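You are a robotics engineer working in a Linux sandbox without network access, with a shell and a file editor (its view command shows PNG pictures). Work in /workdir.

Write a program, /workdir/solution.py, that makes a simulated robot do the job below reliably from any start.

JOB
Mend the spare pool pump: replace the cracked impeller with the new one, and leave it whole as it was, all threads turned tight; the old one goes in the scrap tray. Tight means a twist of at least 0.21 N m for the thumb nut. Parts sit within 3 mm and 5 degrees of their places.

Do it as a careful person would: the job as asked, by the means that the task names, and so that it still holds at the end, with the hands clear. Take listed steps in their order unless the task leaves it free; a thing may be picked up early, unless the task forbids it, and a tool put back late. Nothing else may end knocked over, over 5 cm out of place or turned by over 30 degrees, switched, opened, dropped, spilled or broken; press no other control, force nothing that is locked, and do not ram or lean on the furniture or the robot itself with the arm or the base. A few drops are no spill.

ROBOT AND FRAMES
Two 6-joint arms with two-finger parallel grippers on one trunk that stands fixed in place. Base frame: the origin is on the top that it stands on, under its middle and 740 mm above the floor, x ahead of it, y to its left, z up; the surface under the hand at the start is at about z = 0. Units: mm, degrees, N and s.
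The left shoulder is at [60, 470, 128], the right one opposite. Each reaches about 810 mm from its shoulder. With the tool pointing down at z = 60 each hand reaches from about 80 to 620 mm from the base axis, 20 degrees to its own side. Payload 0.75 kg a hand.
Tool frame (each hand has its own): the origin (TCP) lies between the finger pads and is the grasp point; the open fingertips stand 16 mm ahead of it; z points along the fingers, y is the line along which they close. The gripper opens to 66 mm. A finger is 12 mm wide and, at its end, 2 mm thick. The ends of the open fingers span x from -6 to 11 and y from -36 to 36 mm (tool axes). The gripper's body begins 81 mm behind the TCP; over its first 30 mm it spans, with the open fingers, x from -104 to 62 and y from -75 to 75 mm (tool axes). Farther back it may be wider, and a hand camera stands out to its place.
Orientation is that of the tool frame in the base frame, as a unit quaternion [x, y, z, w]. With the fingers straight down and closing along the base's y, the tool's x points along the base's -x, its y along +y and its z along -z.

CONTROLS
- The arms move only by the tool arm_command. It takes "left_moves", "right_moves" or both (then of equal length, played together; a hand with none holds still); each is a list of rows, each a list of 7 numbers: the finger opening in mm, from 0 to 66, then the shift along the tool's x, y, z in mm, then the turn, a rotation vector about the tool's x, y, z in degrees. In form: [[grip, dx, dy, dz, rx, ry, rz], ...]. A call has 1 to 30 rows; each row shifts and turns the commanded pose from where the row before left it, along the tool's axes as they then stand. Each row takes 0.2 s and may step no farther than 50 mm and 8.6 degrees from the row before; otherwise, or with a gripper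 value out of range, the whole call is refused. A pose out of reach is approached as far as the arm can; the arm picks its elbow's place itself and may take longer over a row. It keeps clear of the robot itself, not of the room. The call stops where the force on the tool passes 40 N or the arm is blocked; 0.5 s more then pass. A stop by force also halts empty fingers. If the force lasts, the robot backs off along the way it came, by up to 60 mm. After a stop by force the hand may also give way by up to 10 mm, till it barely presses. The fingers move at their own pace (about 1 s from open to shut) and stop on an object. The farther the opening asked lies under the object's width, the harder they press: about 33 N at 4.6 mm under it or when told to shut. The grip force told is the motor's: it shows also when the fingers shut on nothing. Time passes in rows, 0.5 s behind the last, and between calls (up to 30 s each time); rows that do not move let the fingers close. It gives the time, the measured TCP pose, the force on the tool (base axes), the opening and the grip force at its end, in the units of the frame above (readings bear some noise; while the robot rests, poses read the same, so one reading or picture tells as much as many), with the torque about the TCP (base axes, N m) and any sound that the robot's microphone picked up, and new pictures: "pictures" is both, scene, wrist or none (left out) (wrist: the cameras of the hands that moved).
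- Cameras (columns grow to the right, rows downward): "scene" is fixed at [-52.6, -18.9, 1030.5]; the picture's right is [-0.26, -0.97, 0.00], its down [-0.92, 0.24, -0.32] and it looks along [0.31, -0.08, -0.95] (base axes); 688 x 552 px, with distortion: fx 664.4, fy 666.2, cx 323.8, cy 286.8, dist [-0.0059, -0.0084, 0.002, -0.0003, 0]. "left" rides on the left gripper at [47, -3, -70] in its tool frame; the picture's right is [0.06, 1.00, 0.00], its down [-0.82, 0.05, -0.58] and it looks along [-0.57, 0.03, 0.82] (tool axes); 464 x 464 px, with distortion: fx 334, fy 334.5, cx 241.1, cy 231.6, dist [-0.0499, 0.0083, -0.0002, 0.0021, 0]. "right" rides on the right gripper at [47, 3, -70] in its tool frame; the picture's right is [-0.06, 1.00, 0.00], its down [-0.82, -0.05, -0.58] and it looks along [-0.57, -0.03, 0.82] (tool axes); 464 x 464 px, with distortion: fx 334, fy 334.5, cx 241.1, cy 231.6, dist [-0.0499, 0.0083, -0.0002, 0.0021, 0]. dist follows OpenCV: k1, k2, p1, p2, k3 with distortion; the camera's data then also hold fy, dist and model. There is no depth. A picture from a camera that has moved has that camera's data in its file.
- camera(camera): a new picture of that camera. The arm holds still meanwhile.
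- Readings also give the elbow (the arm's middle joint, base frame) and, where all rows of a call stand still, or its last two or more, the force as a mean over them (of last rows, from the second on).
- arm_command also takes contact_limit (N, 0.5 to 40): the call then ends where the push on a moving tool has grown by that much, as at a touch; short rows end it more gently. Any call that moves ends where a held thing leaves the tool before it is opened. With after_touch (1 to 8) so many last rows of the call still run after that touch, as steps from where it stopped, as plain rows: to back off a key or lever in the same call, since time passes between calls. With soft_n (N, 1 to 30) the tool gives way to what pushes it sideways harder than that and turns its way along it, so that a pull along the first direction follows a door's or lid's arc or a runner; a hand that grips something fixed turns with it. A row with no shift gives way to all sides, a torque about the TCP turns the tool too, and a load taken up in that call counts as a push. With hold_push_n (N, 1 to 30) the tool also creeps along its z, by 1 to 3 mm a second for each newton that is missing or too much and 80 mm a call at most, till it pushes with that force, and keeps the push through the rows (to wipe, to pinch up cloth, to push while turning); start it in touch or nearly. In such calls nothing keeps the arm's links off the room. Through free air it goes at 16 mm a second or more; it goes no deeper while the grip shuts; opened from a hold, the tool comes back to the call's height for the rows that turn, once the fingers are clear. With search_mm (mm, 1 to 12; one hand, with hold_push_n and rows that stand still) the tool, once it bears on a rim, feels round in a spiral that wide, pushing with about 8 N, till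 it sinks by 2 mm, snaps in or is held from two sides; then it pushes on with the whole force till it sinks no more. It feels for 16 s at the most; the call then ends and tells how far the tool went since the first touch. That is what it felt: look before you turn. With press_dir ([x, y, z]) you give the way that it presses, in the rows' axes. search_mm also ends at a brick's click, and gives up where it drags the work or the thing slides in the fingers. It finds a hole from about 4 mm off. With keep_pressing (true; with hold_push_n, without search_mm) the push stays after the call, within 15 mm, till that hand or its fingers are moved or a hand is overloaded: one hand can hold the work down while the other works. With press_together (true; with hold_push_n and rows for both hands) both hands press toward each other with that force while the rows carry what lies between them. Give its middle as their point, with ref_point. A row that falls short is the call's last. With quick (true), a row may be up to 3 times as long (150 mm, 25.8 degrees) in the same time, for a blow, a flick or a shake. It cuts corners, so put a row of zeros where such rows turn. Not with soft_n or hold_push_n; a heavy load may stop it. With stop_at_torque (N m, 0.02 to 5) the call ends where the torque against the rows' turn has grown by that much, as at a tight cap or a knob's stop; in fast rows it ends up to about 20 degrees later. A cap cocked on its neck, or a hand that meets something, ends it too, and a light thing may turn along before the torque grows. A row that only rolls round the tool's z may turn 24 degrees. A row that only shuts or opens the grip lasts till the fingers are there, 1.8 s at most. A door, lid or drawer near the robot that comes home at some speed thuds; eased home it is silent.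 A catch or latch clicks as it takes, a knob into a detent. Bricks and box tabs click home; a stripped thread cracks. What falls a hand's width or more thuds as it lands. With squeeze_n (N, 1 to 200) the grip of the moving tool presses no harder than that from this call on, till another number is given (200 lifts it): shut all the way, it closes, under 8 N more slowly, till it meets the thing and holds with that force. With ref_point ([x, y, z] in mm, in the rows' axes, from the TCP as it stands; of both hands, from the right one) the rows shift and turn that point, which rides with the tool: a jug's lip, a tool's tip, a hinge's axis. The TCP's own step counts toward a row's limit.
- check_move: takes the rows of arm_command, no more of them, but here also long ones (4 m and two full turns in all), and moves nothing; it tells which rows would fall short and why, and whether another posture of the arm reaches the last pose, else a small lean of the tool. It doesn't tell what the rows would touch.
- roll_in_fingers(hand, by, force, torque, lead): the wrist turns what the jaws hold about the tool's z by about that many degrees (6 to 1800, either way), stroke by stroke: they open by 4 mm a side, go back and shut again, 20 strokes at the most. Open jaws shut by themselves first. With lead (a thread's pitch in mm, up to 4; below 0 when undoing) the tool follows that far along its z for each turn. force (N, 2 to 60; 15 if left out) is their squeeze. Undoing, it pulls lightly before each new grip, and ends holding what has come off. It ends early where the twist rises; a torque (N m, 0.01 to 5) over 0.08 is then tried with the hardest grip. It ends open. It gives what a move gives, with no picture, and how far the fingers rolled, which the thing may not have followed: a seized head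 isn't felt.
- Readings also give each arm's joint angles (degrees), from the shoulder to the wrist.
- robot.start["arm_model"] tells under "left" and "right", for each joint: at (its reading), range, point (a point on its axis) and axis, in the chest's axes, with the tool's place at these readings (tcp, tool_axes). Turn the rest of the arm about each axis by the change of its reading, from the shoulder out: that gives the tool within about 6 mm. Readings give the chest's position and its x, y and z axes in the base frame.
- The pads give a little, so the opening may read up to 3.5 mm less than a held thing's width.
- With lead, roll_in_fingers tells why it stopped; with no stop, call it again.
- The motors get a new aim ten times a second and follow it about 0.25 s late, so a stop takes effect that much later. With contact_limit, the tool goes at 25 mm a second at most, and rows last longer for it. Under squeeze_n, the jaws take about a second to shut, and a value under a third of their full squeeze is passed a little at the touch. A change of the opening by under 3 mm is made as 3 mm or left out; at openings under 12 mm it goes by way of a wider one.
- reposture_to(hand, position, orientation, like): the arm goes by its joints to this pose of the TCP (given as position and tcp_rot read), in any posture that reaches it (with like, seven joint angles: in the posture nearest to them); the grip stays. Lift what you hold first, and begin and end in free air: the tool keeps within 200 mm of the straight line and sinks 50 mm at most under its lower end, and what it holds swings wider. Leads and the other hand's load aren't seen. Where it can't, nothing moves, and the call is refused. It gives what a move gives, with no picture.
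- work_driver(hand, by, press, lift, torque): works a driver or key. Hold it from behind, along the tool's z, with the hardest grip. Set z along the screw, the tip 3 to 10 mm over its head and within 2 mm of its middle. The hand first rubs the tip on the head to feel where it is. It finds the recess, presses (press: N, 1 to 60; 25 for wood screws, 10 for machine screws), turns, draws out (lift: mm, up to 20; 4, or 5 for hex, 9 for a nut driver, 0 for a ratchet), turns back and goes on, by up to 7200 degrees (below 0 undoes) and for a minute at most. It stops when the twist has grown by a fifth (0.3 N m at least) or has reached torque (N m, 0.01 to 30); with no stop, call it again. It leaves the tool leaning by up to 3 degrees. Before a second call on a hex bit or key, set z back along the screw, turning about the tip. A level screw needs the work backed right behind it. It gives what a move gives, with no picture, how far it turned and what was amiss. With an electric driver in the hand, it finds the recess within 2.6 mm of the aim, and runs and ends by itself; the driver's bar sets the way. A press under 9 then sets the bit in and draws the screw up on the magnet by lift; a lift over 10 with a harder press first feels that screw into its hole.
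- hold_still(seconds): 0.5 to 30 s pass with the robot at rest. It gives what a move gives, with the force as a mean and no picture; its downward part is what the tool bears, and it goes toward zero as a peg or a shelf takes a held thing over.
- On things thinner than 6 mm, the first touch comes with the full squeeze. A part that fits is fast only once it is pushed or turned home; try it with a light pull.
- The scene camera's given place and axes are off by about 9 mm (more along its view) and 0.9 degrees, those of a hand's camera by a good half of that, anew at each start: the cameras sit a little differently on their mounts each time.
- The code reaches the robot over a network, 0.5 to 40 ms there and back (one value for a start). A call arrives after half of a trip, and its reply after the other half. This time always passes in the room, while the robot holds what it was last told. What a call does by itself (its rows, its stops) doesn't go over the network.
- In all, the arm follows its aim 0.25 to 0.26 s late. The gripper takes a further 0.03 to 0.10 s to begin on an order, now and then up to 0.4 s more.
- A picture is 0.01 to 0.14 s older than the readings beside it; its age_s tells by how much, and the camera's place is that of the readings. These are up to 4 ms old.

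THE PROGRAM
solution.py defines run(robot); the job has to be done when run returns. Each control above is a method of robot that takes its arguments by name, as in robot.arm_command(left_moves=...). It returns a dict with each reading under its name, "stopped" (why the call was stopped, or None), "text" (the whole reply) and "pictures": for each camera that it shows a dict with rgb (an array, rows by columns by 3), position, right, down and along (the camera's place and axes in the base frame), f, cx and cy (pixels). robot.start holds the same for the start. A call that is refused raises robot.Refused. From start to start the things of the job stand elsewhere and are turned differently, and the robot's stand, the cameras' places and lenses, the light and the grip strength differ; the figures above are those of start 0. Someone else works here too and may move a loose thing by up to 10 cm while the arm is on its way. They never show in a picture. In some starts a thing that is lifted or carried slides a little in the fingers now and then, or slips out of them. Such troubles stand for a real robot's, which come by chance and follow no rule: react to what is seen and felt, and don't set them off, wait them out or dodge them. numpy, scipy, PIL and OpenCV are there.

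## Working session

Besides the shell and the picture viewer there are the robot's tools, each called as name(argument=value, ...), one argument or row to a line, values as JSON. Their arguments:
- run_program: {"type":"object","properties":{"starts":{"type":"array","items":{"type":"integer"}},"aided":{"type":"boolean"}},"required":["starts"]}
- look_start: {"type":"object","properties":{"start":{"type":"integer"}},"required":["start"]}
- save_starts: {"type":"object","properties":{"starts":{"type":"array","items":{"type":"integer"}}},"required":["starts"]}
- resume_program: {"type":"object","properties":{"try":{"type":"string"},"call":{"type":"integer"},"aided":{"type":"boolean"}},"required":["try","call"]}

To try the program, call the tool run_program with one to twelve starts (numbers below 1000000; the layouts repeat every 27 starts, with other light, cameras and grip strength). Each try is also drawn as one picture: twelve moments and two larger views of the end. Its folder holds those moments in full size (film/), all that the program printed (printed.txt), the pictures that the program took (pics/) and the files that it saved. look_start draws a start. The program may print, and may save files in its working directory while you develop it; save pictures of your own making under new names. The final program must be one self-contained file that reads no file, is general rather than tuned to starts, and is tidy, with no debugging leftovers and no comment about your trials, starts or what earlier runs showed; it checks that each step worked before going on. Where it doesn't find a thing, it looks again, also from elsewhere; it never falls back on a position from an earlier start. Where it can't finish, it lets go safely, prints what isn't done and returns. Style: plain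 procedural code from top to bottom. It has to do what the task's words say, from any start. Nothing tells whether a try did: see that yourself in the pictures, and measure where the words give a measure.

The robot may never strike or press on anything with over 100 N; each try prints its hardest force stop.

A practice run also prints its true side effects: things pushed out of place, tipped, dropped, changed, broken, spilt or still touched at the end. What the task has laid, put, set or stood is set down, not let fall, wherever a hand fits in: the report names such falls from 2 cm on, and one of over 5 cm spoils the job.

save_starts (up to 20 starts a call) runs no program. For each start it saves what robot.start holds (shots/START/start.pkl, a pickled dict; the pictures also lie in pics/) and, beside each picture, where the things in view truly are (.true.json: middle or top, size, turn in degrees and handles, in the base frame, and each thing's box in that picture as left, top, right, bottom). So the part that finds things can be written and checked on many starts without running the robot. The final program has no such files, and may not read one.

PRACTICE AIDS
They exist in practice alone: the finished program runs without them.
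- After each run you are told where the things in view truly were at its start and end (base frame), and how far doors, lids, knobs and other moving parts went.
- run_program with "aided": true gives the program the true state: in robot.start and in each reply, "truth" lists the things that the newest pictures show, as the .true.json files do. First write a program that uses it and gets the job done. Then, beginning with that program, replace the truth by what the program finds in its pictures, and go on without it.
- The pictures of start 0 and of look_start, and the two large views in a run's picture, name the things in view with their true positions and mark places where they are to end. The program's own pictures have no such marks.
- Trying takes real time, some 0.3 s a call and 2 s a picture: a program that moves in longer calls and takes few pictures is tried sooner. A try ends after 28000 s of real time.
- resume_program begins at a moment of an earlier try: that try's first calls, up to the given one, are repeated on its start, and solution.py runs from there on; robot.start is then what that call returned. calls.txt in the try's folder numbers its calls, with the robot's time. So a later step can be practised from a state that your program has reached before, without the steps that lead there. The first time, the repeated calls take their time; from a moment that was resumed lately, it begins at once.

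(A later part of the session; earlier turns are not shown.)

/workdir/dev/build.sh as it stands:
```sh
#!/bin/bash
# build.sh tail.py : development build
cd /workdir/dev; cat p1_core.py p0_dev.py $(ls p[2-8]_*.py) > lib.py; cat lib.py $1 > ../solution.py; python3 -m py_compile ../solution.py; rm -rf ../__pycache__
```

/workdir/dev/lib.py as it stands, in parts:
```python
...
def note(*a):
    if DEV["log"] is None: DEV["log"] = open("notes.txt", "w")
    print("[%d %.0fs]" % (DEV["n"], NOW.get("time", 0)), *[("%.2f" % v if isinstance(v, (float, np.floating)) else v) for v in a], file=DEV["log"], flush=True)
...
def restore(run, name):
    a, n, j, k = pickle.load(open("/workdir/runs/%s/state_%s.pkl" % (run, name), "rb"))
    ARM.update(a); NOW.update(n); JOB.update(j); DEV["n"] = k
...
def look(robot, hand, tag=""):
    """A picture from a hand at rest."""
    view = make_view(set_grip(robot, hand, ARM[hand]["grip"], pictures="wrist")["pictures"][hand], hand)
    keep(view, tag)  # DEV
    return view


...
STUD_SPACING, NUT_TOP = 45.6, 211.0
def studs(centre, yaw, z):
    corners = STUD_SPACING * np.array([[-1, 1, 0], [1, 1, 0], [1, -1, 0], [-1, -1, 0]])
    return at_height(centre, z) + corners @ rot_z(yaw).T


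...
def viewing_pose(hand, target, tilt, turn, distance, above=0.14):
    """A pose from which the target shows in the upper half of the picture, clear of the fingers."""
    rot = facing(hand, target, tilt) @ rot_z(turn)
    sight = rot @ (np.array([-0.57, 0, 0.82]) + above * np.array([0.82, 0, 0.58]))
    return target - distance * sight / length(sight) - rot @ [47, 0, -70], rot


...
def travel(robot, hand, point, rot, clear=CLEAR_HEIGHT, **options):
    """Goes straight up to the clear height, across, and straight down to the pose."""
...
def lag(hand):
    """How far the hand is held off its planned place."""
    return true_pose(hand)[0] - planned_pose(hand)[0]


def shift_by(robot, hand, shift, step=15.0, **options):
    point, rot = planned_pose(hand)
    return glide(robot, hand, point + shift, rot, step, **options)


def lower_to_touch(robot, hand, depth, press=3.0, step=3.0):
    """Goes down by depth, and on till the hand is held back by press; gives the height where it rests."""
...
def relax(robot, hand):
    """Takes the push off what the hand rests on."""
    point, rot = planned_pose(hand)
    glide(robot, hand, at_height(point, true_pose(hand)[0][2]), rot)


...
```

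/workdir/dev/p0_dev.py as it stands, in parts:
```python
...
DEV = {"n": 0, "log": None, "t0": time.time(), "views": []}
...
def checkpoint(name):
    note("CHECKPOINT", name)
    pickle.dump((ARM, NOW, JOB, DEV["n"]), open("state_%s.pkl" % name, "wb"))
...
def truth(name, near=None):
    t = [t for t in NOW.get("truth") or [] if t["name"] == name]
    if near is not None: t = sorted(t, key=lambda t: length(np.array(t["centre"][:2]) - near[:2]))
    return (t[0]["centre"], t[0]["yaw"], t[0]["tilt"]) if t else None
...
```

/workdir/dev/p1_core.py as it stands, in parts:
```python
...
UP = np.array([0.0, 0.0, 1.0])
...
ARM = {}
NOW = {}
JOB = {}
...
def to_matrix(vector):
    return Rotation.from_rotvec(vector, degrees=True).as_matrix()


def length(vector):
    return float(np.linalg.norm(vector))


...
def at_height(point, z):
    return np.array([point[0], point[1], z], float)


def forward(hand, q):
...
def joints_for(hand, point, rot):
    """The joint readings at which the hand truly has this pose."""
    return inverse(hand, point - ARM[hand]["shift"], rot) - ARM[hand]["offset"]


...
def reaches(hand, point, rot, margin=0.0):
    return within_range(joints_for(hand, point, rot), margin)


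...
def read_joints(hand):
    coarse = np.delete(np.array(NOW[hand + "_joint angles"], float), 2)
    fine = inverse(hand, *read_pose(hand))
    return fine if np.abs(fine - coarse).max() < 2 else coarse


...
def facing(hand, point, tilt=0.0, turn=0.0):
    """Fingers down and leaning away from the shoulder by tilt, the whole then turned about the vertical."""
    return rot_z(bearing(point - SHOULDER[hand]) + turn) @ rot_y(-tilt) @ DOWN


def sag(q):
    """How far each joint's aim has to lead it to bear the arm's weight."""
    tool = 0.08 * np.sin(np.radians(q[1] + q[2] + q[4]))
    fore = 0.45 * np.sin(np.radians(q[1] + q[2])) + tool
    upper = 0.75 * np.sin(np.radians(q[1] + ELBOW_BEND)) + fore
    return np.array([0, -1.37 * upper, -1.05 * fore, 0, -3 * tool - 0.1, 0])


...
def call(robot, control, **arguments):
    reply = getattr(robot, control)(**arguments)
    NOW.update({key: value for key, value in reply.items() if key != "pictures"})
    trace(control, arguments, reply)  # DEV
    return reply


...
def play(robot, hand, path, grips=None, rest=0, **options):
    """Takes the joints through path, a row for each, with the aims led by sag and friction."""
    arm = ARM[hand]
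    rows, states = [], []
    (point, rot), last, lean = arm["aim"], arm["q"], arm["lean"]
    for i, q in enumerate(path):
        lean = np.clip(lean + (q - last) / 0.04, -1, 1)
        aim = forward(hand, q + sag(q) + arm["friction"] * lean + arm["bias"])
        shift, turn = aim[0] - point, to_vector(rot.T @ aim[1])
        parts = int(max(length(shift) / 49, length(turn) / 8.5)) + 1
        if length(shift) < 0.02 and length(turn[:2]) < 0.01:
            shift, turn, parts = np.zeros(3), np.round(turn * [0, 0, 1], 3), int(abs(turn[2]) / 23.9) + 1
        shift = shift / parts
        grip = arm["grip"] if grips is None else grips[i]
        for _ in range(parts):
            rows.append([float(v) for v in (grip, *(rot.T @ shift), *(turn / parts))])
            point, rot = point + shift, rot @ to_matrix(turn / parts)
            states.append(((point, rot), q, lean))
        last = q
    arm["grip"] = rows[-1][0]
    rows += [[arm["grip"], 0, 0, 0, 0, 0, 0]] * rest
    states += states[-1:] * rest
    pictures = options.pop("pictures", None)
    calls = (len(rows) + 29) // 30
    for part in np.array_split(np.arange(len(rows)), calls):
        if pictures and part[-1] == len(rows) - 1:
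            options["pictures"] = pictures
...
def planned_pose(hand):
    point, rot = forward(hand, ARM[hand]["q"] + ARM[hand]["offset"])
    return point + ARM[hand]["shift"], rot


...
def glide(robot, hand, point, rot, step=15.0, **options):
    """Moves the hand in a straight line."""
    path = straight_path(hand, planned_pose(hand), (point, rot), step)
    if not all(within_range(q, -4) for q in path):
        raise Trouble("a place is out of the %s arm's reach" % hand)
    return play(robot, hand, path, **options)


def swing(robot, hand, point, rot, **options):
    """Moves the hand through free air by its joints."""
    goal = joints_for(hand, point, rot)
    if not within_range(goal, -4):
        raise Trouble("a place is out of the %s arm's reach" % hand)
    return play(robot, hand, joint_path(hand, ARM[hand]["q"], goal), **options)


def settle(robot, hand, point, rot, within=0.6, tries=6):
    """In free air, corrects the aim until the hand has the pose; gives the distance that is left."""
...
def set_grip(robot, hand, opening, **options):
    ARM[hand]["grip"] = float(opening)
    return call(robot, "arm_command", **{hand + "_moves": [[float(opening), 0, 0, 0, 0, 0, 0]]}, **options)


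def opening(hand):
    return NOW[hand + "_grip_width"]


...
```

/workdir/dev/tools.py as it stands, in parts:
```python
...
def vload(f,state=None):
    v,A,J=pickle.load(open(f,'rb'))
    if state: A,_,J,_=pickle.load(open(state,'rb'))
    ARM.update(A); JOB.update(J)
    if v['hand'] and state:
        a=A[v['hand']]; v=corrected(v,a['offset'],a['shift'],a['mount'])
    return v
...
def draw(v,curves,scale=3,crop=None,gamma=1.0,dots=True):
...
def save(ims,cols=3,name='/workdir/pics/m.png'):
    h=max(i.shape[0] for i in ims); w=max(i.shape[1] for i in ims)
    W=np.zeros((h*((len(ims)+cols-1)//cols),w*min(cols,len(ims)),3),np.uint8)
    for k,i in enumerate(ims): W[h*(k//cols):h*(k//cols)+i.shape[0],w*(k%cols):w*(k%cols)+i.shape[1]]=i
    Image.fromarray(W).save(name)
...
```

```bash
cd /workdir; cat runs/012_start0/notes.txt | cut -c1-200
```

```text
[20 31s] settle 0 [ 1.05 -0.24 -1.3 ] [ 0.33  0.09 -0.3 ] [ 0.06 -0.26  0.13  0.06 -0.11  0.26]
[21 32s] settle 1 [ 0.16  0.13 -0.81] [ 0.1  -0.06  0.11] [ 0.05 -0.27  0.09  0.1  -0.07  0.2 ]
[22 38s] stroke 330.00 28.20 [-0.02  0.3   3.96] [0.04, -0.22, -0.09] ([232.0, 152.0, 202.0], -121.0, 0)
[25 47s] stroke 660.00 28.20 [-0.14  1.64 -0.13] [-0.02, -0.24, -0.13] ([232.0, 152.0, 203.0], -153.0, 0)
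[28 57s] stroke 990.00 28.20 [ 0.14  0.45 -1.59] [-0.21, -0.25, -0.07] ([232.0, 152.0, 204.0], 176.0, 0)
[31 66s] stroke 1320.00 28.20 [-0.05  0.65 -1.61] [-0.08, -0.27, -0.12] ([232.0, 152.0, 205.0], 146.0, 0)
[34 76s] stroke 1650.00 27.90 [ 0.07  0.73 -1.3 ] [-0.07, -0.2, -0.13] ([232.0, 152.0, 206.0], 116.0, 0)
[37 85s] stroke 1980.00 28.20 [-0.23  1.52 -0.82] [-0.01, -0.15, -0.09] ([232.0, 152.0, 207.0], 85.0, 0)
[40 95s] stroke 2310.00 27.90 [-0.33  1.02 -0.86] [-0.02, -0.12, -0.09] ([232.0, 151.0, 208.0], 55.0, 0)
[41 96s] free after 2310.00
[43 98s] ([232.0, 151.0, 229.0], 55.0, 0)
[45 106s] lower [380.97 302.53  18.52] [0.97 2.53 0.52] [0.4, -0.7, 2.8]
[46 107s] lower [381.25 302.31  18.4 ] [1.25 2.31 2.9 ] [0.0, 0.9, 9.3]
[47 107s] lower [381.24 302.29  18.3 ] [1.24 2.29 5.3 ] [-0.4, 0.9, 15.3]
[49 109s] set 18.30
[51 111s] ([381.0, 294.0, 10.0], -73.0, 0)
[51 111s] CHECKPOINT nut0
[53 116s] settle 0 [ 0.34 -0.12  2.04] [-0.33  0.16 -0.19] [ 0.18 -0.24  0.32 -0.14 -0.23  0.47]
[54 116s] settle 1 [ 0.84  0.88 -1.03] [ 0.08 -0.31  0.44] [ 0.19 -0.19  0.17 -0.02 -0.07  0.31]
[55 118s] settle 2 [-1.06  0.48 -0.9 ] [ 0.16  0.42 -0.1 ] [ 0.19 -0.22  0.14 -0.11 -0.17  0.36]
[56 118s] settle 3 [ 0.96 -1.03  0.  ] [-0.28 -0.27  0.29] [ 0.18 -0.22  0.15 -0.1  -0.02  0.25]
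[57 124s] stroke 330.00 28.20 [ 0.09 -0.06  2.96] [0.12, 0.13, -0.11] ([323.0, 152.0, 202.0], -119.0, 0)
[60 134s] stroke 660.00 28.20 [-0.53  1.26  0.94] [0.14, -0.27, -0.09] ([323.0, 152.0, 203.0], -148.0, 0)
[63 143s] stroke 990.00 28.20 [-0.72  1.75  1.34] [0.18, 0.03, -0.13] ([323.0, 152.0, 204.0], -177.0, 0)
[66 153s] stroke 1320.00 28.20 [-0.61  1.74  1.23] [0.15, -0.15, -0.12] ([323.0, 152.0, 205.0], 154.0, 0)
[69 162s] stroke 1650.00 27.90 [-0.49  1.02  1.24] [0.08, -0.15, -0.09] ([323.0, 152.0, 206.0], 124.0, 0)
[72 171s] stroke 1980.00 27.90 [-0.41  1.14  0.27] [0.14, -0.1, -0.14] ([323.0, 152.0, 207.0], 95.0, 0)
[75 180s] stroke 2310.00 28.20 [-0.91  2.04 -0.12] [-0.07, -0.04, -0.07] ([323.0, 151.0, 208.0], 64.0, 1)
[76 181s] free after 2310.00
[78 184s] ([324.0, 150.0, 228.0], 65.0, 1)
[80 192s] lower [379.53 361.15  19.17] [-0.47  1.15  1.17] [-1.2, 0.3, 7.4]
[81 192s] lower [379.93 361.03  19.07] [-0.07  1.03  3.57] [-2.3, -0.1, 12.6]
[83 194s] set 19.07
[85 196s] ([379.0, 354.0, 10.0], -65.0, 0)
[85 196s] CHECKPOINT nut1
[87 202s] settle 0 [-0.9   0.16  0.29] [ 0.23  0.16 -0.35] [ 0.16 -0.26  0.29 -0.2  -0.33  0.49]
[88 202s] settle 1 [ 0.86  0.44 -1.22] [ 0.21 -0.16  0.21] [ 0.16 -0.29  0.25 -0.05 -0.28  0.38]
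[89 203s] settle 2 [-1.02 -0.08 -0.07] [0.07 0.01 0.01] [ 0.11 -0.27  0.22 -0.01 -0.3   0.3 ]
[90 204s] settle 3 [-0.74  0.95  0.28] [ 0.05  0.16 -0.11] [ 0.14 -0.2   0.17 -0.08 -0.35  0.38]
[91 210s] stroke 103.72 28.20 [1.94 0.05 0.47] [-0.14, -0.09, -0.14] ([323.0, 61.0, 202.0], 13.0, 0)
[93 218s] stroke 207.45 28.20 [ 2.14 -0.16  0.99] [-0.21, -0.09, -0.13] ([323.0, 61.0, 202.0], 125.0, 0)
[95 227s] stroke 311.17 28.80 [ 2.25 -0.04  1.2 ] [-0.24, 0.13, -0.16] ([323.0, 61.0, 202.0], -124.0, 0)
[97 235s] stroke 414.90 28.20 [ 0.67 -0.04  0.41] [-0.27, -0.1, -0.09] ([323.0, 61.0, 203.0], -20.0, 0)
[99 243s] stroke 518.62 28.80 [ 0.37  0.05 -0.39] [-0.32, 0.0, -0.11] ([323.0, 61.0, 203.0], 83.0, 0)
[101 251s] stroke 622.35 28.40 [ 0.29  0.06 -0.26] [-0.33, -0.05, -0.15] ([323.0, 61.0, 203.0], -174.0, 0)
[103 259s] stroke 726.07 28.60 [ 1.08 -0.01 -0.6 ] [-0.36, 0.02, -0.14] ([323.0, 61.0, 204.0], -72.0, 0)
[105 267s] stroke 829.80 28.60 [ 0.77 -0.04 -0.55] [-0.14, 0.12, -0.16] ([323.0, 61.0, 204.0], 32.0, 0)
[107 275s] stroke 933.52 28.40 [ 0.3  -0.04 -0.69] [-0.33, 0.13, -0.13] ([323.0, 61.0, 204.0], 134.0, 0)
[109 282s] stroke 1037.25 28.80 [ 0.5  -0.12 -1.21] [-0.38, 0.03, -0.1] ([323.0, 61.0, 204.0], -124.0, 0)
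[111 290s] stroke 1140.98 28.20 [ 0.59  0.19 -1.03] [-0.38, -0.04, -0.13] ([323.0, 61.0, 205.0], -21.0, 0)
[113 298s] stroke 1244.70 28.80 [ 1.19 -0.21 -0.29] [-0.35, 0.0, -0.11] ([323.0, 61.0, 205.0], 82.0, 0)
[115 306s] stroke 1348.43 28.40 [ 0.21 -0.12 -1.15] [-0.33, -0.07, -0.13] ([323.0, 61.0, 205.0], -173.0, 0)
[117 314s] stroke 1452.15 28.60 [ 0.98 -0.02 -0.97] [-0.28, 0.0, -0.12] ([323.0, 61.0, 206.0], -70.0, 0)
[119 322s] stroke 1555.88 28.60 [ 1.19 -0.12  0.07] [-0.18, 0.08, -0.13] ([323.0, 61.0, 206.0], 33.0, 0)
[121 330s] stroke 1659.60 28.60 [ 1.21 -0.07 -0.36] [-0.43, 0.11, -0.12] ([323.0, 61.0, 206.0], 137.0, 0)
[123 338s] stroke 1763.33 28.60 [ 1.   -0.09 -0.23] [-0.45, 0.02, -0.1] ([323.0, 61.0, 206.0], -120.0, 0)
[125 346s] stroke 1867.05 28.20 [ 1.29 -0.1  -0.6 ] [-0.33, 0.02, -0.13] ([323.0, 61.0, 207.0], -16.0, 0)
[127 354s] stroke 1970.78 28.80 [ 1.89 -0.09 -0.7 ] [-0.34, 0.08, -0.13] ([323.0, 61.0, 207.0], 87.0, 0)
[129 362s] stroke 2074.51 27.90 [ 2.28 -0.09 -0.46] [-0.39, 0.0, -0.11] ([323.0, 61.0, 207.0], -170.0, 0)
[131 370s] stroke 2178.23 28.80 [ 1.9  -0.5  -0.31] [-0.08, 0.01, -0.11] ([323.0, 60.0, 208.0], -68.0, 0)
[132 371s] free after 2178.23
[134 373s] ([318.0, 57.0, 228.0], -69.0, 1)
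[136 379s] lower [437.07 298.67  20.32] [-2.93 -1.33  2.32] [-2.7, 1.0, 6.4]
[137 380s] lower [438.17 298.22  20.32] [-1.83 -1.78  4.82] [-1.7, -0.8, 6.8]
[139 381s] set 20.32
[141 383s] ([435.0, 290.0, 10.0], -89.0, 0)
[141 383s] CHECKPOINT nut2
[143 389s] settle 0 [-4.09 -3.27  0.7 ] [ 0.11  0.26 -0.33] [-0.26 -0.52  0.73 -0.21 -0.74  0.21]
[144 390s] settle 1 [ 0.15 -0.36  0.05] [ 0.03 -0.08  0.06] [-0.28 -0.56  0.79 -0.18 -0.76  0.16]
[145 396s] stroke 330.00 28.80 [-0.37 -0.04  0.36] [-0.07, -0.18, -0.1] ([232.0, 61.0, 202.0], -121.0, 0)
[148 405s] stroke 660.00 28.60 [-0.25 -1.16 -0.55] [0.01, -0.11, -0.08] ([232.0, 61.0, 203.0], -152.0, 0)
[151 414s] stroke 990.00 28.40 [-0.17 -0.75 -1.66] [0.01, 0.07, -0.09] ([232.0, 61.0, 204.0], 176.0, 0)
[154 424s] stroke 1320.00 28.40 [-0.16 -0.26 -0.77] [-0.02, 0.07, -0.07] ([232.0, 61.0, 205.0], 144.0, 0)
[157 433s] stroke 1650.00 28.20 [-0.36  0.03 -0.99] [0.01, -0.19, -0.08] ([232.0, 61.0, 206.0], 111.0, 0)
[160 442s] stroke 1980.00 27.90 [-0.16 -0.47 -0.63] [-0.01, -0.02, -0.12] ([232.0, 61.0, 207.0], 80.0, 0)
[163 452s] stroke 2310.00 27.90 [-0.35 -0.69 -0.74] [-0.06, 0.09, -0.04] ([232.0, 61.0, 208.0], 50.0, 0)
[164 453s] free after 2310.00
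[166 455s] ([232.0, 62.0, 229.0], 50.0, 1)
[168 463s] lower [436.66 362.4   18.86] [-3.34  2.4   0.86] [0.7, -0.2, 3.1]
[169 463s] lower [436.85 362.3   18.56] [-3.15  2.3   3.06] [0.3, -1.4, 7.8]
[171 465s] set 18.56
[173 467s] ([442.0, 353.0, 10.0], -61.0, 0)
[173 467s] CHECKPOINT nut3
[179 482s] CHECKPOINT nutsoff
```

View /workdir/runs/012_start0/film.png

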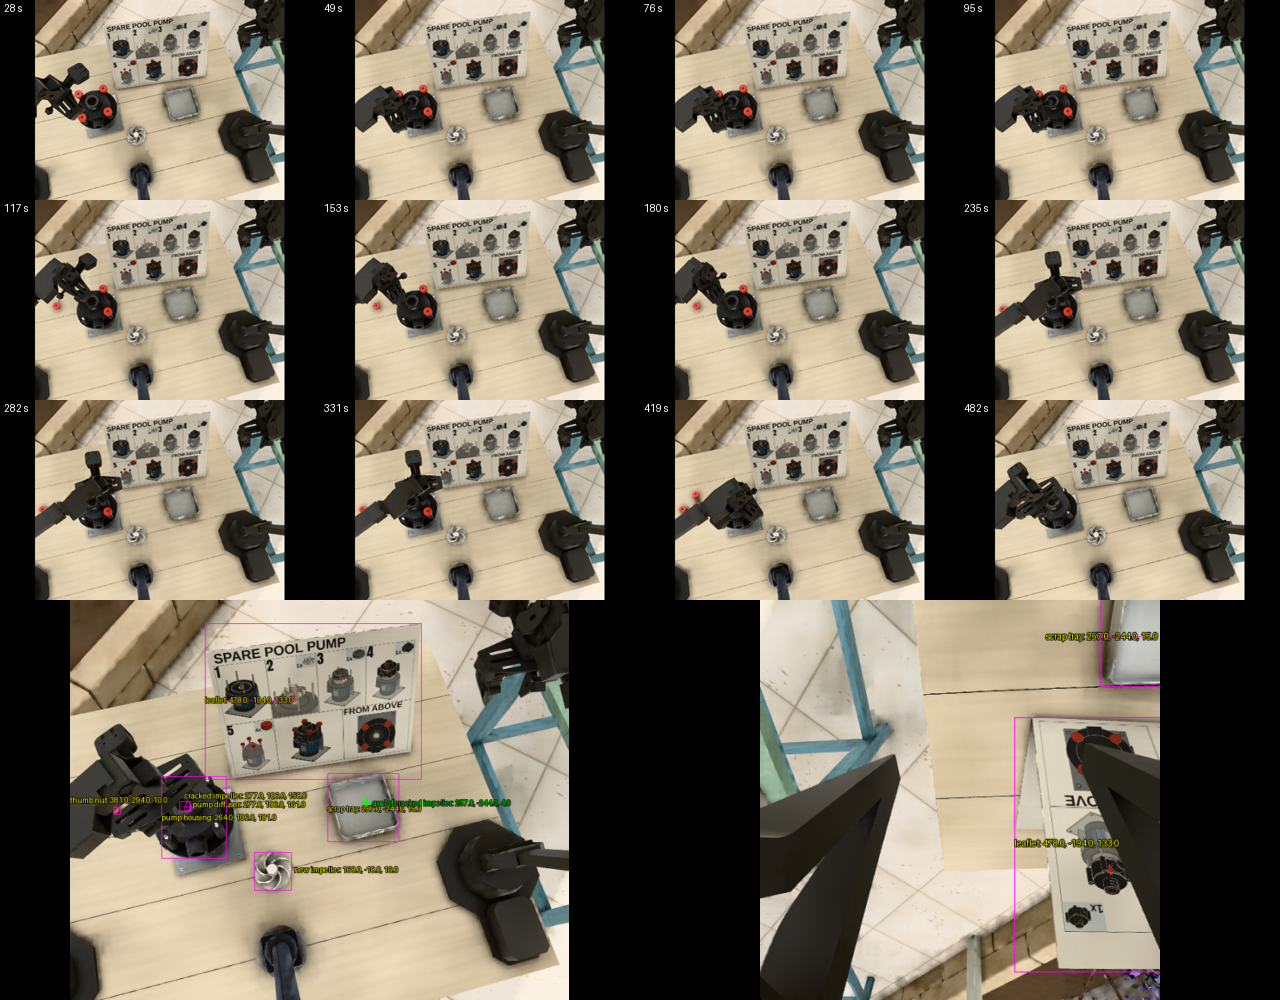

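```bash
cd /workdir/dev; cat > t4.py <<'E'
def run(robot):
    restore('012_start0','nutsoff'); NOW.update(robot.start)
    h='left'; c=JOB['pump']; N=studs(c,JOB['yaw'],NUT_TOP)
    top=N[2]+UP*40
    half,tilt=52,24
    rots = [facing(h, top, tilt, turn) for turn in np.linspace(half, -half, half // 4 + 1)]
    points = [top - 6 * UP - rot @ [3.5, 0, 7] for rot in rots]
    stroke=[joints_for(h, point, rot) for point, rot in zip(points, rots)]
    note(np.array(stroke))
    travel(robot,h,points[0],rots[0]); note(lag(h),read_joints(h)-ARM[h]['q'])
    for i in range(5):
        play(robot,h,stroke+stroke[::-1]); note(lag(h),read_joints(h)-ARM[h]['q'])
    note('with grips')
    for i in range(6):
        play(robot,h,stroke[:1]+stroke+stroke[::-1],[0]+[42]*len(stroke)+[0]*len(stroke)); note(lag(h),read_joints(h)-ARM[h]['q'])
        shift_by(robot,h,UP*6,3); note('  up',lag(h),read_joints(h)-ARM[h]['q'])
E
./build.sh t4.py; cd ..;  python3 - <<'E'
import sys; sys.path.insert(0,'dev')
from tools import *
fs=sorted(glob.glob('runs/012_start0/views/*'))
print(fs)
save([draw(vload(f),[],1) for f in fs],4)
E
```

```text
['runs/012_start0/views/0043_held.pkl', 'runs/012_start0/views/0051_parked.pkl', 'runs/012_start0/views/0078_held.pkl', 'runs/012_start0/views/0085_parked.pkl', 'runs/012_start0/views/0134_held.pkl', 'runs/012_start0/views/0141_parked.pkl', 'runs/012_start0/views/0166_held.pkl', 'runs/012_start0/views/0173_parked.pkl', 'runs/012_start0/views/0175_housing.pkl', 'runs/012_start0/views/0177_housing.pkl', 'runs/012_start0/views/0179_housing.pkl']
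```

resume_program(
  try="runs/012_start0",
  call=179,
  aided=true,
)

```text
start 0: the program ran to its end; ended at 567 s after 18 calls; force stops 0; side effects: none; picture: runs/013_start0/film.png
truly, at the start (base frame, mm): new impeller middle [168.0, -18.0, 16.0], turned -116.0 degrees; pump diffuser middle [277.0, 106.0, 161.0], turned -90.0 degrees; pump housing middle [264.0, 106.0, 181.0], turned -90.0 degrees; thumb nut middle [232.0, 152.0, 202.0], turned -90.0 degrees; thumb nut middle [323.0, 152.0, 202.0], turned -90.0 degrees; thumb nut middle [232.0, 61.0, 202.0], turned -90.0 degrees; thumb nut middle [323.0, 61.0, 202.0], turned -90.0 degrees; cracked impeller middle [277.0, 106.0, 158.0], turned -90.0 degrees; spare scrap top [257.0, -244.0, 4.0], turned -90.0 degrees; scrap tray middle [257.0, -244.0, 15.0], turned -90.0 degrees; leaflet middle [478.0, -194.0, 133.0], turned -95.0 degrees
truly, at the end (base frame, mm): new impeller middle [168.0, -18.0, 16.0], turned -116.0 degrees; pump diffuser middle [277.0, 106.0, 161.0], turned -90.0 degrees; pump housing middle [264.0, 106.0, 181.0], turned -90.0 degrees; thumb nut middle [442.0, 353.0, 10.0], turned -61.0 degrees; thumb nut middle [435.0, 290.0, 10.0], turned -89.0 degrees; cracked impeller middle [277.0, 106.0, 158.0], turned -90.0 degrees; spare scrap top [257.0, -244.0, 4.0], turned -90.0 degrees; leaflet middle [478.0, -194.0, 133.0], turned -95.0 degrees; scrap tray middle [257.0, -244.0, 15.0], turned -90.0 degrees
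```

View /workdir/pics/m.png

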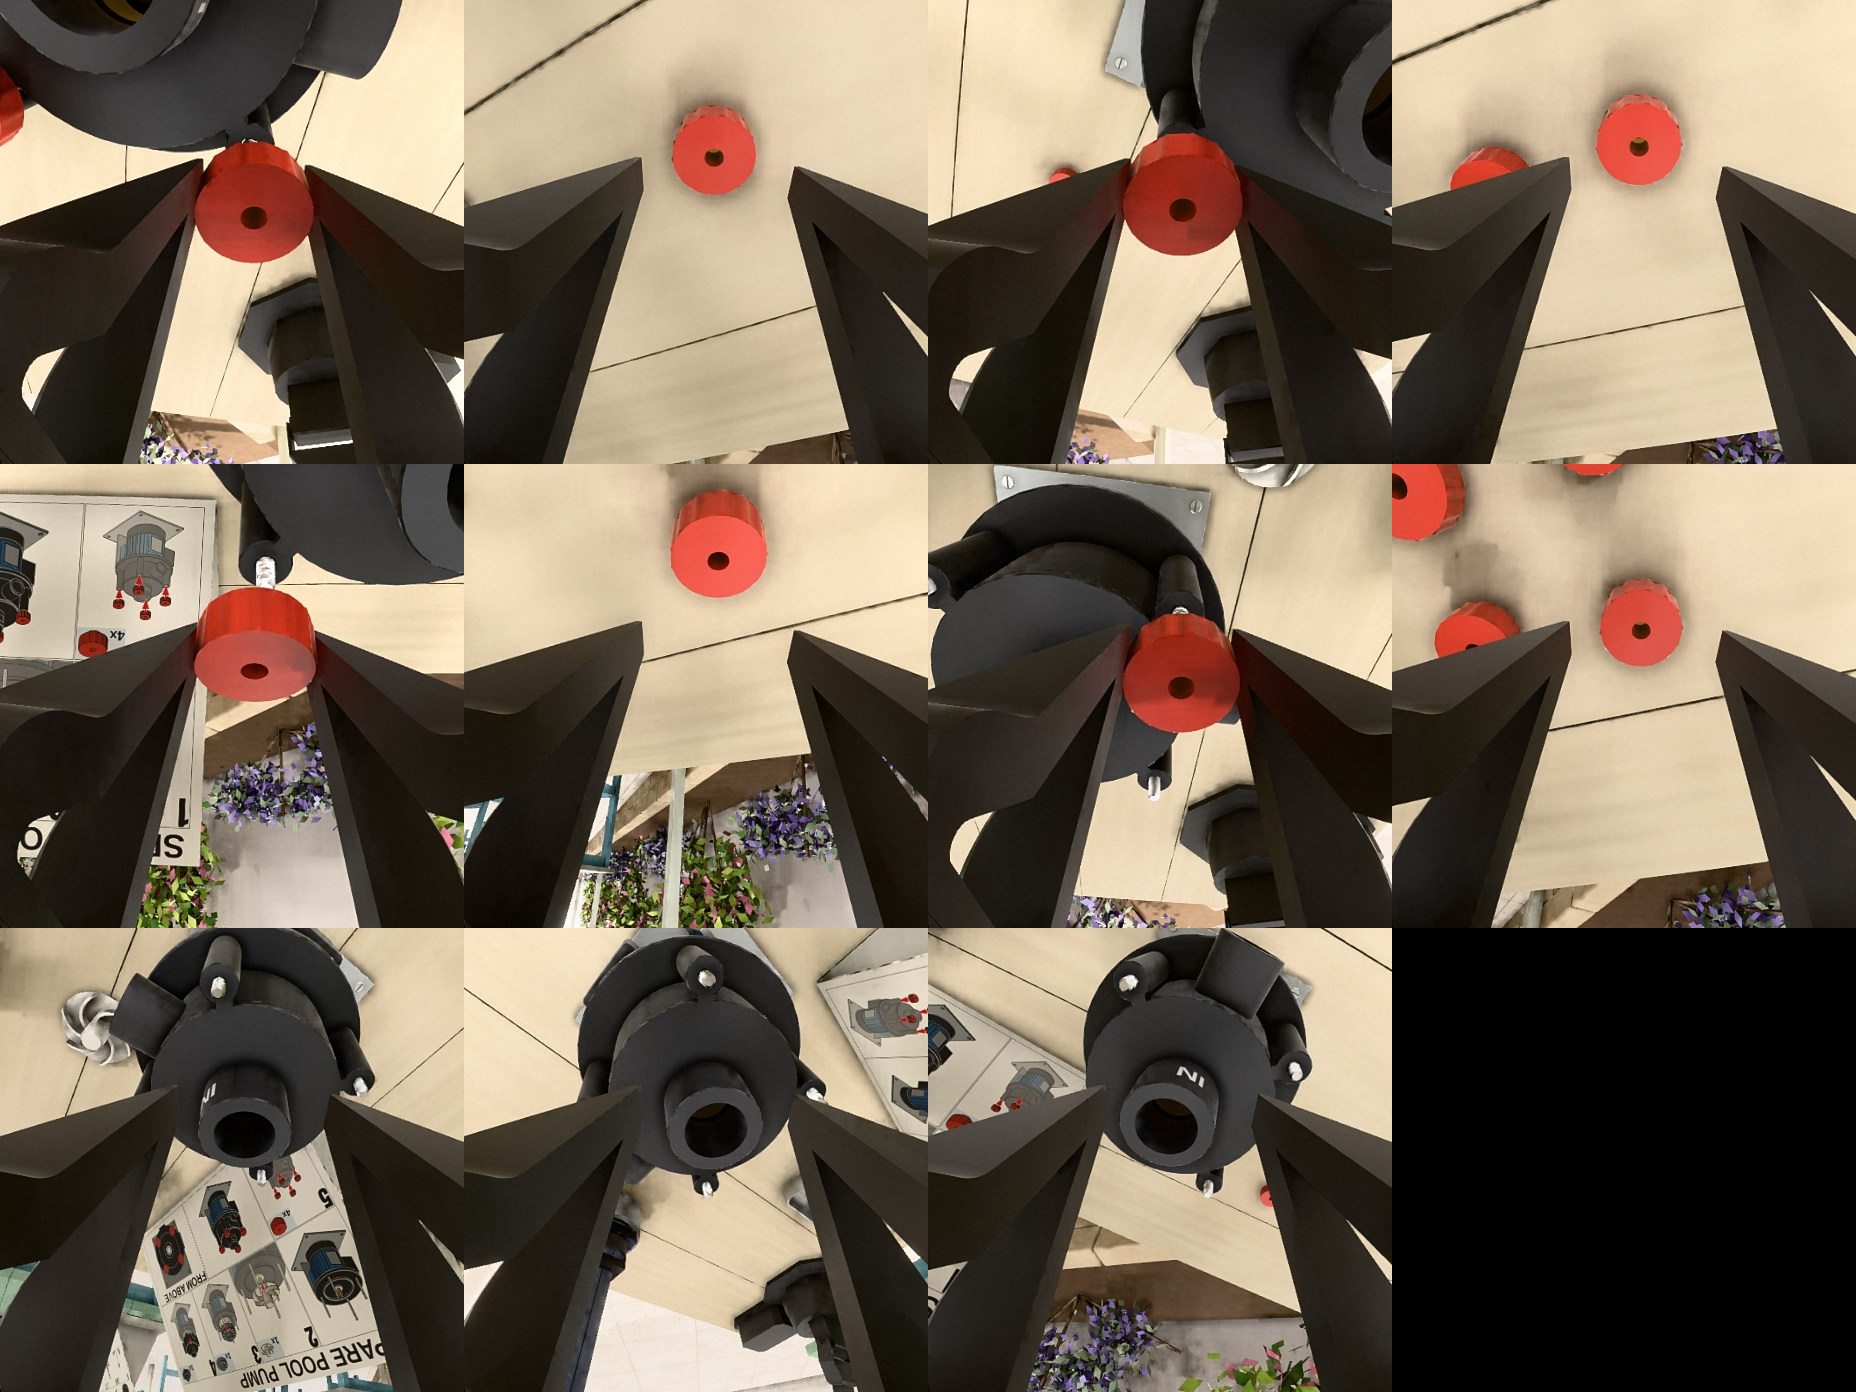

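```bash
cd /workdir; cat runs/013_start0/notes.txt | cut -c1-200; tail -22 runs/013_start0/calls.txt | cut -c1-250
```

```text
[179 482s] [[ 64.73  15.88  67.05 -17.46  84.13  64.49]
 [ 63.89  13.81  70.05 -15.48  80.27  56.47]
 [ 62.86  12.04  72.57 -13.02  76.84  47.96]
 [ 61.63  10.59  74.6  -10.06  73.91  38.95]
 [ 60.25   9.47  76.14  -6.63  71.61  29.47]
 [ 58.75   8.71  77.16  -2.81  70.    19.59]
 [ 57.17   8.33  77.68   1.26  69.18   9.46]
 [ 55.57   8.33  77.68   5.42  69.18  -0.77]
 [ 53.99   8.71  77.17   9.49  70.   -10.91]
 [ 52.48   9.47  76.14  13.31  71.61 -20.79]
 [ 51.1   10.59  74.6   16.74  73.91 -30.27]
 [ 49.88  12.04  72.57  19.7   76.83 -39.28]
 [ 48.84  13.81  70.05  22.16  80.27 -47.79]
 [ 48.01  15.88  67.05  24.14  84.13 -55.8 ]]
[180 484s] [0.18 1.12 4.91] [-0.22 -0.41 -0.35  0.38  0.21  0.04]
[181 490s] [ 0.18  0.38 -1.25] [-0.13 -0.25  0.59  0.22 -0.57  0.06]
[182 497s] [ 0.58  0.5  -1.24] [-0.18 -0.02  0.21  0.23 -0.17  0.05]
[183 503s] [ 0.78  0.4  -1.17] [-0.23 -0.28  0.62  0.3  -0.72 -0.13]
[184 509s] [ 0.68  0.91 -0.86] [-0.24 -0.18  0.37  0.3  -0.31 -0.11]
[185 515s] [ 1.46  0.9  -2.45] [-0.3  -0.19  0.73  0.21 -0.72 -0.17]
[185 515s] with grips
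[186 523s] [ 1.86  0.7  -1.49] [-0.23  0.06  0.2  -0.02 -0.25  0.02]
[187 524s]   up [ 1.96 -0.27 -1.93] [-0.23  0.1   0.22  0.08 -0.49  0.14]
[188 532s] [ 1.96  1.23 -1.67] [-0.42 -0.16  0.5   0.36 -0.54 -0.47]
[189 533s]   up [ 1.77  0.56 -1.4 ] [-0.38 -0.1   0.36  0.41 -0.53 -0.36]
[190 540s] [ 2.45  0.83 -1.69] [-0.46 -0.23  0.63  0.37 -0.87 -0.44]
[191 542s]   up [ 1.76  1.06 -1.35] [-0.34  0.01  0.19  0.25 -0.18  0.08]
[192 549s] [ 2.55  0.63 -1.19] [-0.46 -0.15  0.42  0.36 -0.72 -0.36]
[193 550s]   up [ 2.65  0.36 -1.63] [-0.36  0.21 -0.02  0.14 -0.21  0.18]
[194 558s] [ 2.35  0.83 -1.25] [-0.4  -0.05  0.29  0.25 -0.47 -0.35]
[195 559s]   up [ 2.16  0.66 -0.67] [-0.37 -0.02  0.13  0.26 -0.32 -0.4 ]
[196 566s] [ 3.43  1.14 -1.87] [-0.54 -0.21  0.67  0.25 -0.96 -0.27]
[197 567s]   up [ 3.93  0.98 -0.74] [-0.52  0.16 -0.1   0.11 -0.24 -0.34]
176 475.0 s arm_command
177 475.7 s arm_command
178 481.5 s arm_command
179 482.2 s arm_command
180 484.2 s arm_command
181 490.3 s arm_command
182 496.6 s arm_command
183 502.7 s arm_command
184 508.8 s arm_command
185 515.0 s arm_command
186 523.2 s arm_command
187 524.4 s arm_command
188 531.9 s arm_command
189 533.0 s arm_command
190 540.5 s arm_command
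191 541.7 s arm_command
192 549.0 s arm_command
193 550.1 s arm_command
194 557.5 s arm_command
195 558.6 s arm_command
196 566.2 s arm_command
197 567.3 s arm_command
```

```bash
cd /workdir/dev; python3 - <<'E'
s=open('p1_core.py').read()
old=s[s.index("        shift = shift / parts\n"):s.index("            states.append(((point, rot), q, lean))")]
new='''        grip = arm["grip"] if grips is None else grips[i]
        for _ in range(parts):
            row = np.round(np.r_[grip, rot.T @ shift / parts, turn / parts], 1)
            rows.append([float(value) for value in row])
            point, rot = point + rot @ row[1:4], rot @ to_matrix(row[4:])
'''
s=s.replace(old,new)
s=s.replace('''        if length(shift) < 0.02 and length(turn[:2]) < 0.01:
            shift, turn, parts = np.zeros(3), np.round(turn * [0, 0, 1], 3), int(abs(turn[2]) / 23.9) + 1
''','''        if length(shift) < 0.15 and length(turn[:2]) < 0.15 and abs(turn[2]) > 8:
            shift, turn, parts = np.zeros(3), turn * [0, 0, 1], int(abs(turn[2]) / 23.9) + 1
''').replace("length(turn) / 8.5)","length(turn) / 8.4)")
open('p1_core.py','w').write(s)
E
./build.sh t4.py; sed -n '/^def play/,/^def joint_path/p' p1_core.py
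```

```text
def play(robot, hand, path, grips=None, rest=0, **options):
    """Takes the joints through path, a row for each, with the aims led by sag and friction."""
    arm = ARM[hand]
    rows, states = [], []
    (point, rot), last, lean = arm["aim"], arm["q"], arm["lean"]
    for i, q in enumerate(path):
        lean = np.clip(lean + (q - last) / 0.04, -1, 1)
        aim = forward(hand, q + sag(q) + arm["friction"] * lean + arm["bias"])
        shift, turn = aim[0] - point, to_vector(rot.T @ aim[1])
        parts = int(max(length(shift) / 49, length(turn) / 8.4)) + 1
        if length(shift) < 0.15 and length(turn[:2]) < 0.15 and abs(turn[2]) > 8:
            shift, turn, parts = np.zeros(3), turn * [0, 0, 1], int(abs(turn[2]) / 23.9) + 1
        grip = arm["grip"] if grips is None else grips[i]
        for _ in range(parts):
            row = np.round(np.r_[grip, rot.T @ shift / parts, turn / parts], 1)
            rows.append([float(value) for value in row])
            point, rot = point + rot @ row[1:4], rot @ to_matrix(row[4:])
            states.append(((point, rot), q, lean))
        last = q
    arm["grip"] = rows[-1][0]
    rows += [[arm["grip"], 0, 0, 0, 0, 0, 0]] * rest
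    states += states[-1:] * rest
    pictures = options.pop("pictures", None)
    calls = (len(rows) + 29) // 30
    for part in np.array_split(np.arange(len(rows)), calls):
        if pictures and part[-1] == len(rows) - 1:
            options["pictures"] = pictures
        reply = call(robot, "arm_command", **{hand + "_moves": [rows[i] for i in part]}, **options)
        if reply["stopped"]:
            adopt_pose(hand, slack=True)
            break
        arm["aim"], arm["q"], arm["lean"] = states[part[-1]]
    return reply


def joint_path(hand, start, goal, step=40.0):
```

resume_program(
  try="runs/012_start0",
  call=179,
  aided=true,
)

```text
start 0: the program ran to its end; ended at 567 s after 18 calls; force stops 0; side effects: none; picture: runs/014_start0/film.png
truly, at the start (base frame, mm): new impeller middle [168.0, -18.0, 16.0], turned -116.0 degrees; pump diffuser middle [277.0, 106.0, 161.0], turned -90.0 degrees; pump housing middle [264.0, 106.0, 181.0], turned -90.0 degrees; thumb nut middle [232.0, 152.0, 202.0], turned -90.0 degrees; thumb nut middle [323.0, 152.0, 202.0], turned -90.0 degrees; thumb nut middle [232.0, 61.0, 202.0], turned -90.0 degrees; thumb nut middle [323.0, 61.0, 202.0], turned -90.0 degrees; cracked impeller middle [277.0, 106.0, 158.0], turned -90.0 degrees; spare scrap top [257.0, -244.0, 4.0], turned -90.0 degrees; scrap tray middle [257.0, -244.0, 15.0], turned -90.0 degrees; leaflet middle [478.0, -194.0, 133.0], turned -95.0 degrees
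truly, at the end (base frame, mm): new impeller middle [168.0, -18.0, 16.0], turned -116.0 degrees; pump diffuser middle [277.0, 106.0, 161.0], turned -90.0 degrees; pump housing middle [264.0, 106.0, 181.0], turned -90.0 degrees; thumb nut middle [379.0, 354.0, 10.0], turned -65.0 degrees; thumb nut middle [442.0, 353.0, 10.0], turned -61.0 degrees; thumb nut middle [435.0, 290.0, 10.0], turned -89.0 degrees; cracked impeller middle [277.0, 106.0, 158.0], turned -90.0 degrees; spare scrap top [257.0, -244.0, 4.0], turned -90.0 degrees; leaflet middle [478.0, -194.0, 133.0], turned -95.0 degrees; scrap tray middle [257.0, -244.0, 15.0], turned -90.0 degrees
```

```bash
cd /workdir; tail -19 runs/014_start0/notes.txt | cut -c1-200
```

```text
[180 484s] [0.28 1.21 3.73] [-0.2  -0.5   0.03  0.26 -0.12  0.16]
[181 490s] [-0.21  0.51 -1.5 ] [-0.21 -0.12  0.35  0.53 -0.24 -0.2 ]
[182 496s] [-0.7   0.16 -1.37] [-0.05 -0.44  0.9   0.28 -0.84  0.32]
[183 503s] [ 0.19  0.31 -0.79] [-0.22 -0.15  0.3   0.46 -0.32 -0.21]
[184 509s] [-1.09  0.09 -0.69] [-0.08 -0.11  0.17  0.5  -0.05 -0.12]
[185 515s] [ 0.09  0.81 -1.19] [-0.24 -0.27  0.53  0.48 -0.44 -0.19]
[185 515s] with grips
[186 523s] [-0.21  0.29 -1.07] [-0.14 -0.25  0.52  0.35 -0.49 -0.19]
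[187 524s]   up [ 0.39 -0.58 -0.47] [-0.11 -0.02  0.1   0.25 -0.32 -0.15]
[188 532s] [-0.11  0.48 -0.45] [-0.11 -0.3   0.51  0.25 -0.47 -0.19]
[189 533s]   up [ 0.08  0.6  -1.42] [-0.07 -0.28  0.69  0.07 -0.56  0.09]
[190 540s] [-0.01  0.79 -0.75] [-0.16 -0.23  0.43  0.3  -0.31 -0.14]
[191 541s]   up [-0.61  1.12 -0.75] [-0.11 -0.14  0.25  0.31  0.08 -0.08]
[192 549s] [-0.51 -0.03 -0.01] [ 0.02 -0.04  0.04  0.1   0.    0.07]
[193 550s]   up [-0.11 -0.7  -0.64] [-0.01  0.05  0.03  0.15 -0.15  0.15]
[194 557s] [-0.51  0.28 -0.88] [-0.11 -0.33  0.6   0.37 -0.55  0.07]
[195 558s]   up [-0.31  1.12 -0.83] [-0.09 -0.15  0.31  0.17 -0.01  0.07]
[196 566s] [ 0.09  0.29 -0.95] [-0.13 -0.1   0.28  0.26 -0.25  0.11]
[197 567s]   up [-0.01  0.32 -0.56] [-0.12 -0.09  0.19  0.26 -0.14  0.17]
```

```bash
cd /workdir/dev; cat >> p0_dev.py <<'E'
# DEV-BEGIN
def resync(robot, h):
    ARM[h]['bias'][:] = 0
    p, R = forward(h, ARM[h]['q'] + sag(ARM[h]['q']))
    call(robot, 'reposture_to', hand=h, position=[float(x) for x in p], orientation=[float(x) for x in Rotation.from_matrix(R).as_quat()], like=NOW[h + '_joint angles'])
    ARM[h]['aim'] = (p, R); ARM[h]['lean'][:] = 0
def tour(robot, h, target, tag, views=((0, 0, 150), (10, 70, 150), (10, -70, 150), (35, 0, 150), (0, 150, 150))):
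    for tilt, turn, d in views:
        p, R = viewing_pose(h, target, tilt, turn, d)
        if reaches(h, p, R):
            swing(robot, h, p, R); look(robot, h, tag)
# DEV-END
E
cat > t5.py <<'E'
def run(robot):
    restore('012_start0','nutsoff'); NOW.update(robot.start)
    h='left'; c=JOB['pump']; resync(robot,h)
    R=facing(h,c,0); p=at_height(c,212)-R@[3.5,0,0]
    ARM[h]['grip']=62
    travel(robot,h,p+UP*30,R); glide(robot,h,p,R,8); settle(robot,h,p,R,0.8,3); look(robot,h,'around')
    set_grip(robot,h,0); look(robot,h,'gripped'); note(opening(h),lag(h))
    for i in range(8):
        shift_by(robot,h,UP*(4 if i<2 else 12),4); look(robot,h,'lift'); note(opening(h),lag(h),NOW[h+'_ft_force'],truth('pump housing'),truth('pump diffuser'))
    spot=np.array([290.,330,74])
    p,R=planned_pose(h)
    travel(robot,h,spot+UP*10,R,clear=p[2]); look(robot,h,'over'); note(truth('pump housing'))
    z=lower_to_touch(robot,h,12); relax(robot,h)
    set_grip(robot,h,62); note('set',z); JOB['housing']=planned_pose(h)
    shift_by(robot,h,UP*40,10); look(robot,h,'parked'); note(truth('pump housing'))
    travel(robot,h,*viewing_pose(h,at_height(c,180),0,0,150))
    tour(robot,h,at_height(c,175),'diffuser')
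    checkpoint('housingoff')
E
./build.sh t5.py
```

```text
(no output)
```

resume_program(
  try="runs/012_start0",
  call=179,
  aided=true,
)

```text
start 0: the program ran to its end; ended at 541 s after 41 calls; force stops 0; side effects: none; picture: runs/015_start0/film.png
truly, at the start (base frame, mm): new impeller middle [168.0, -18.0, 16.0], turned -116.0 degrees; pump diffuser middle [277.0, 106.0, 161.0], turned -90.0 degrees; pump housing middle [264.0, 106.0, 181.0], turned -90.0 degrees; thumb nut middle [232.0, 152.0, 202.0], turned -90.0 degrees; thumb nut middle [323.0, 152.0, 202.0], turned -90.0 degrees; thumb nut middle [232.0, 61.0, 202.0], turned -90.0 degrees; thumb nut middle [323.0, 61.0, 202.0], turned -90.0 degrees; cracked impeller middle [277.0, 106.0, 158.0], turned -90.0 degrees; spare scrap top [257.0, -244.0, 4.0], turned -90.0 degrees; scrap tray middle [257.0, -244.0, 15.0], turned -90.0 degrees; leaflet middle [478.0, -194.0, 133.0], turned -95.0 degrees
truly, at the end (base frame, mm): new impeller middle [168.0, -18.0, 16.0], turned -116.0 degrees; pump diffuser middle [277.0, 106.0, 161.0], turned -90.0 degrees; pump housing middle [276.0, 326.0, 43.0], turned -90.0 degrees; thumb nut middle [381.0, 294.0, 10.0], turned -73.0 degrees; thumb nut middle [379.0, 354.0, 10.0], turned -65.0 degrees; cracked impeller middle [277.0, 106.0, 158.0], turned -90.0 degrees; spare scrap top [257.0, -244.0, 4.0], turned -90.0 degrees; leaflet middle [478.0, -194.0, 133.0], turned -95.0 degrees; scrap tray middle [257.0, -244.0, 15.0], turned -90.0 degrees
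```

```bash
cd /workdir; cat runs/015_start0/notes.txt | cut -c1-200; cat > dev/vm.py <<'E'
#!/usr/bin/env python3
# vm.py cols scale gamma patterns...
import sys; sys.path.insert(0,'/workdir/dev')
from tools import *
fs=[f for p in sys.argv[4:] for f in sorted(glob.glob(p))]
ims=[]
for f in fs:
    im=draw(vload(f),[],float(sys.argv[2]),gamma=float(sys.argv[3])); cv2.putText(im,f.split('/')[-1][:-4],(3,12),0,0.45,(0,255,0),1); ims.append(im)
save(ims,int(sys.argv[1]))
E
python3 dev/vm.py 4 1 0.7 'runs/015_start0/views/*diffuser*' 'runs/015_start0/views/*over*' 'runs/015_start0/views/*parked*' 'runs/015_start0/views/*gripped*'
```

```text
[182 488s] settle 0 [-0.05 -0.31 -0.34] [-0.18 -0.09 -0.18] [-0.01  0.07 -0.14 -0.01  0.21  0.11]
[185 491s] 47.50 [-0.02  0.62 -0.13]
[187 492s] 47.50 [-0.1   0.99 -0.42] [-2.7, 3.2, -6.2] ([263.0, 107.0, 185.0], -90.0, 0) ([277.0, 106.0, 161.0], -90.0, 0)
[189 494s] 47.50 [-0.19  0.87 -1.64] [-2.6, 4.2, -6.1] ([264.0, 107.0, 187.0], -90.0, 0) ([277.0, 106.0, 161.0], -90.0, 0)
[191 496s] 47.50 [ 0.45  0.57 -2.7 ] [-5.4, 7.5, -6.6] ([264.0, 107.0, 198.0], -90.0, 0) ([277.0, 106.0, 161.0], -90.0, 0)
[193 498s] 47.50 [ 0.47  0.85 -1.91] [-5.4, 8.0, -7.9] ([264.0, 107.0, 211.0], -90.0, 0) ([277.0, 106.0, 161.0], -90.0, 0)
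[195 500s] 47.50 [ 0.27  0.6  -2.27] [-4.8, 7.6, -7.9] ([264.0, 107.0, 223.0], -90.0, 0) ([277.0, 106.0, 161.0], -90.0, 0)
[197 502s] 47.50 [ 0.16  0.75 -2.16] [-5.4, 8.3, -8.2] ([263.0, 107.0, 235.0], -90.0, 0) ([277.0, 106.0, 161.0], -90.0, 0)
[199 504s] 47.50 [ 0.63  1.21 -2.22] [-4.9, 9.6, -7.6] ([264.0, 108.0, 247.0], -90.0, 0) ([277.0, 106.0, 161.0], -90.0, 0)
[201 506s] 47.50 [ 0.77  1.33 -2.1 ] [-6.6, 9.6, -8.7] ([264.0, 107.0, 259.0], -90.0, 0) ([277.0, 106.0, 161.0], -90.0, 0)
[203 510s] ([273.0, 328.0, 51.0], -90.0, 0)
[204 512s] lower [289.29 330.13  73.73] [-0.71  0.13  1.73] [-1.0, -0.4, 12.1]
[205 513s] lower [289.65 329.91  73.61] [-0.35 -0.09  4.11] [-2.3, 0.8, 17.5]
[207 514s] set 73.61
[209 517s] ([276.0, 326.0, 43.0], -90.0, 0)
[220 541s] CHECKPOINT housingoff
```

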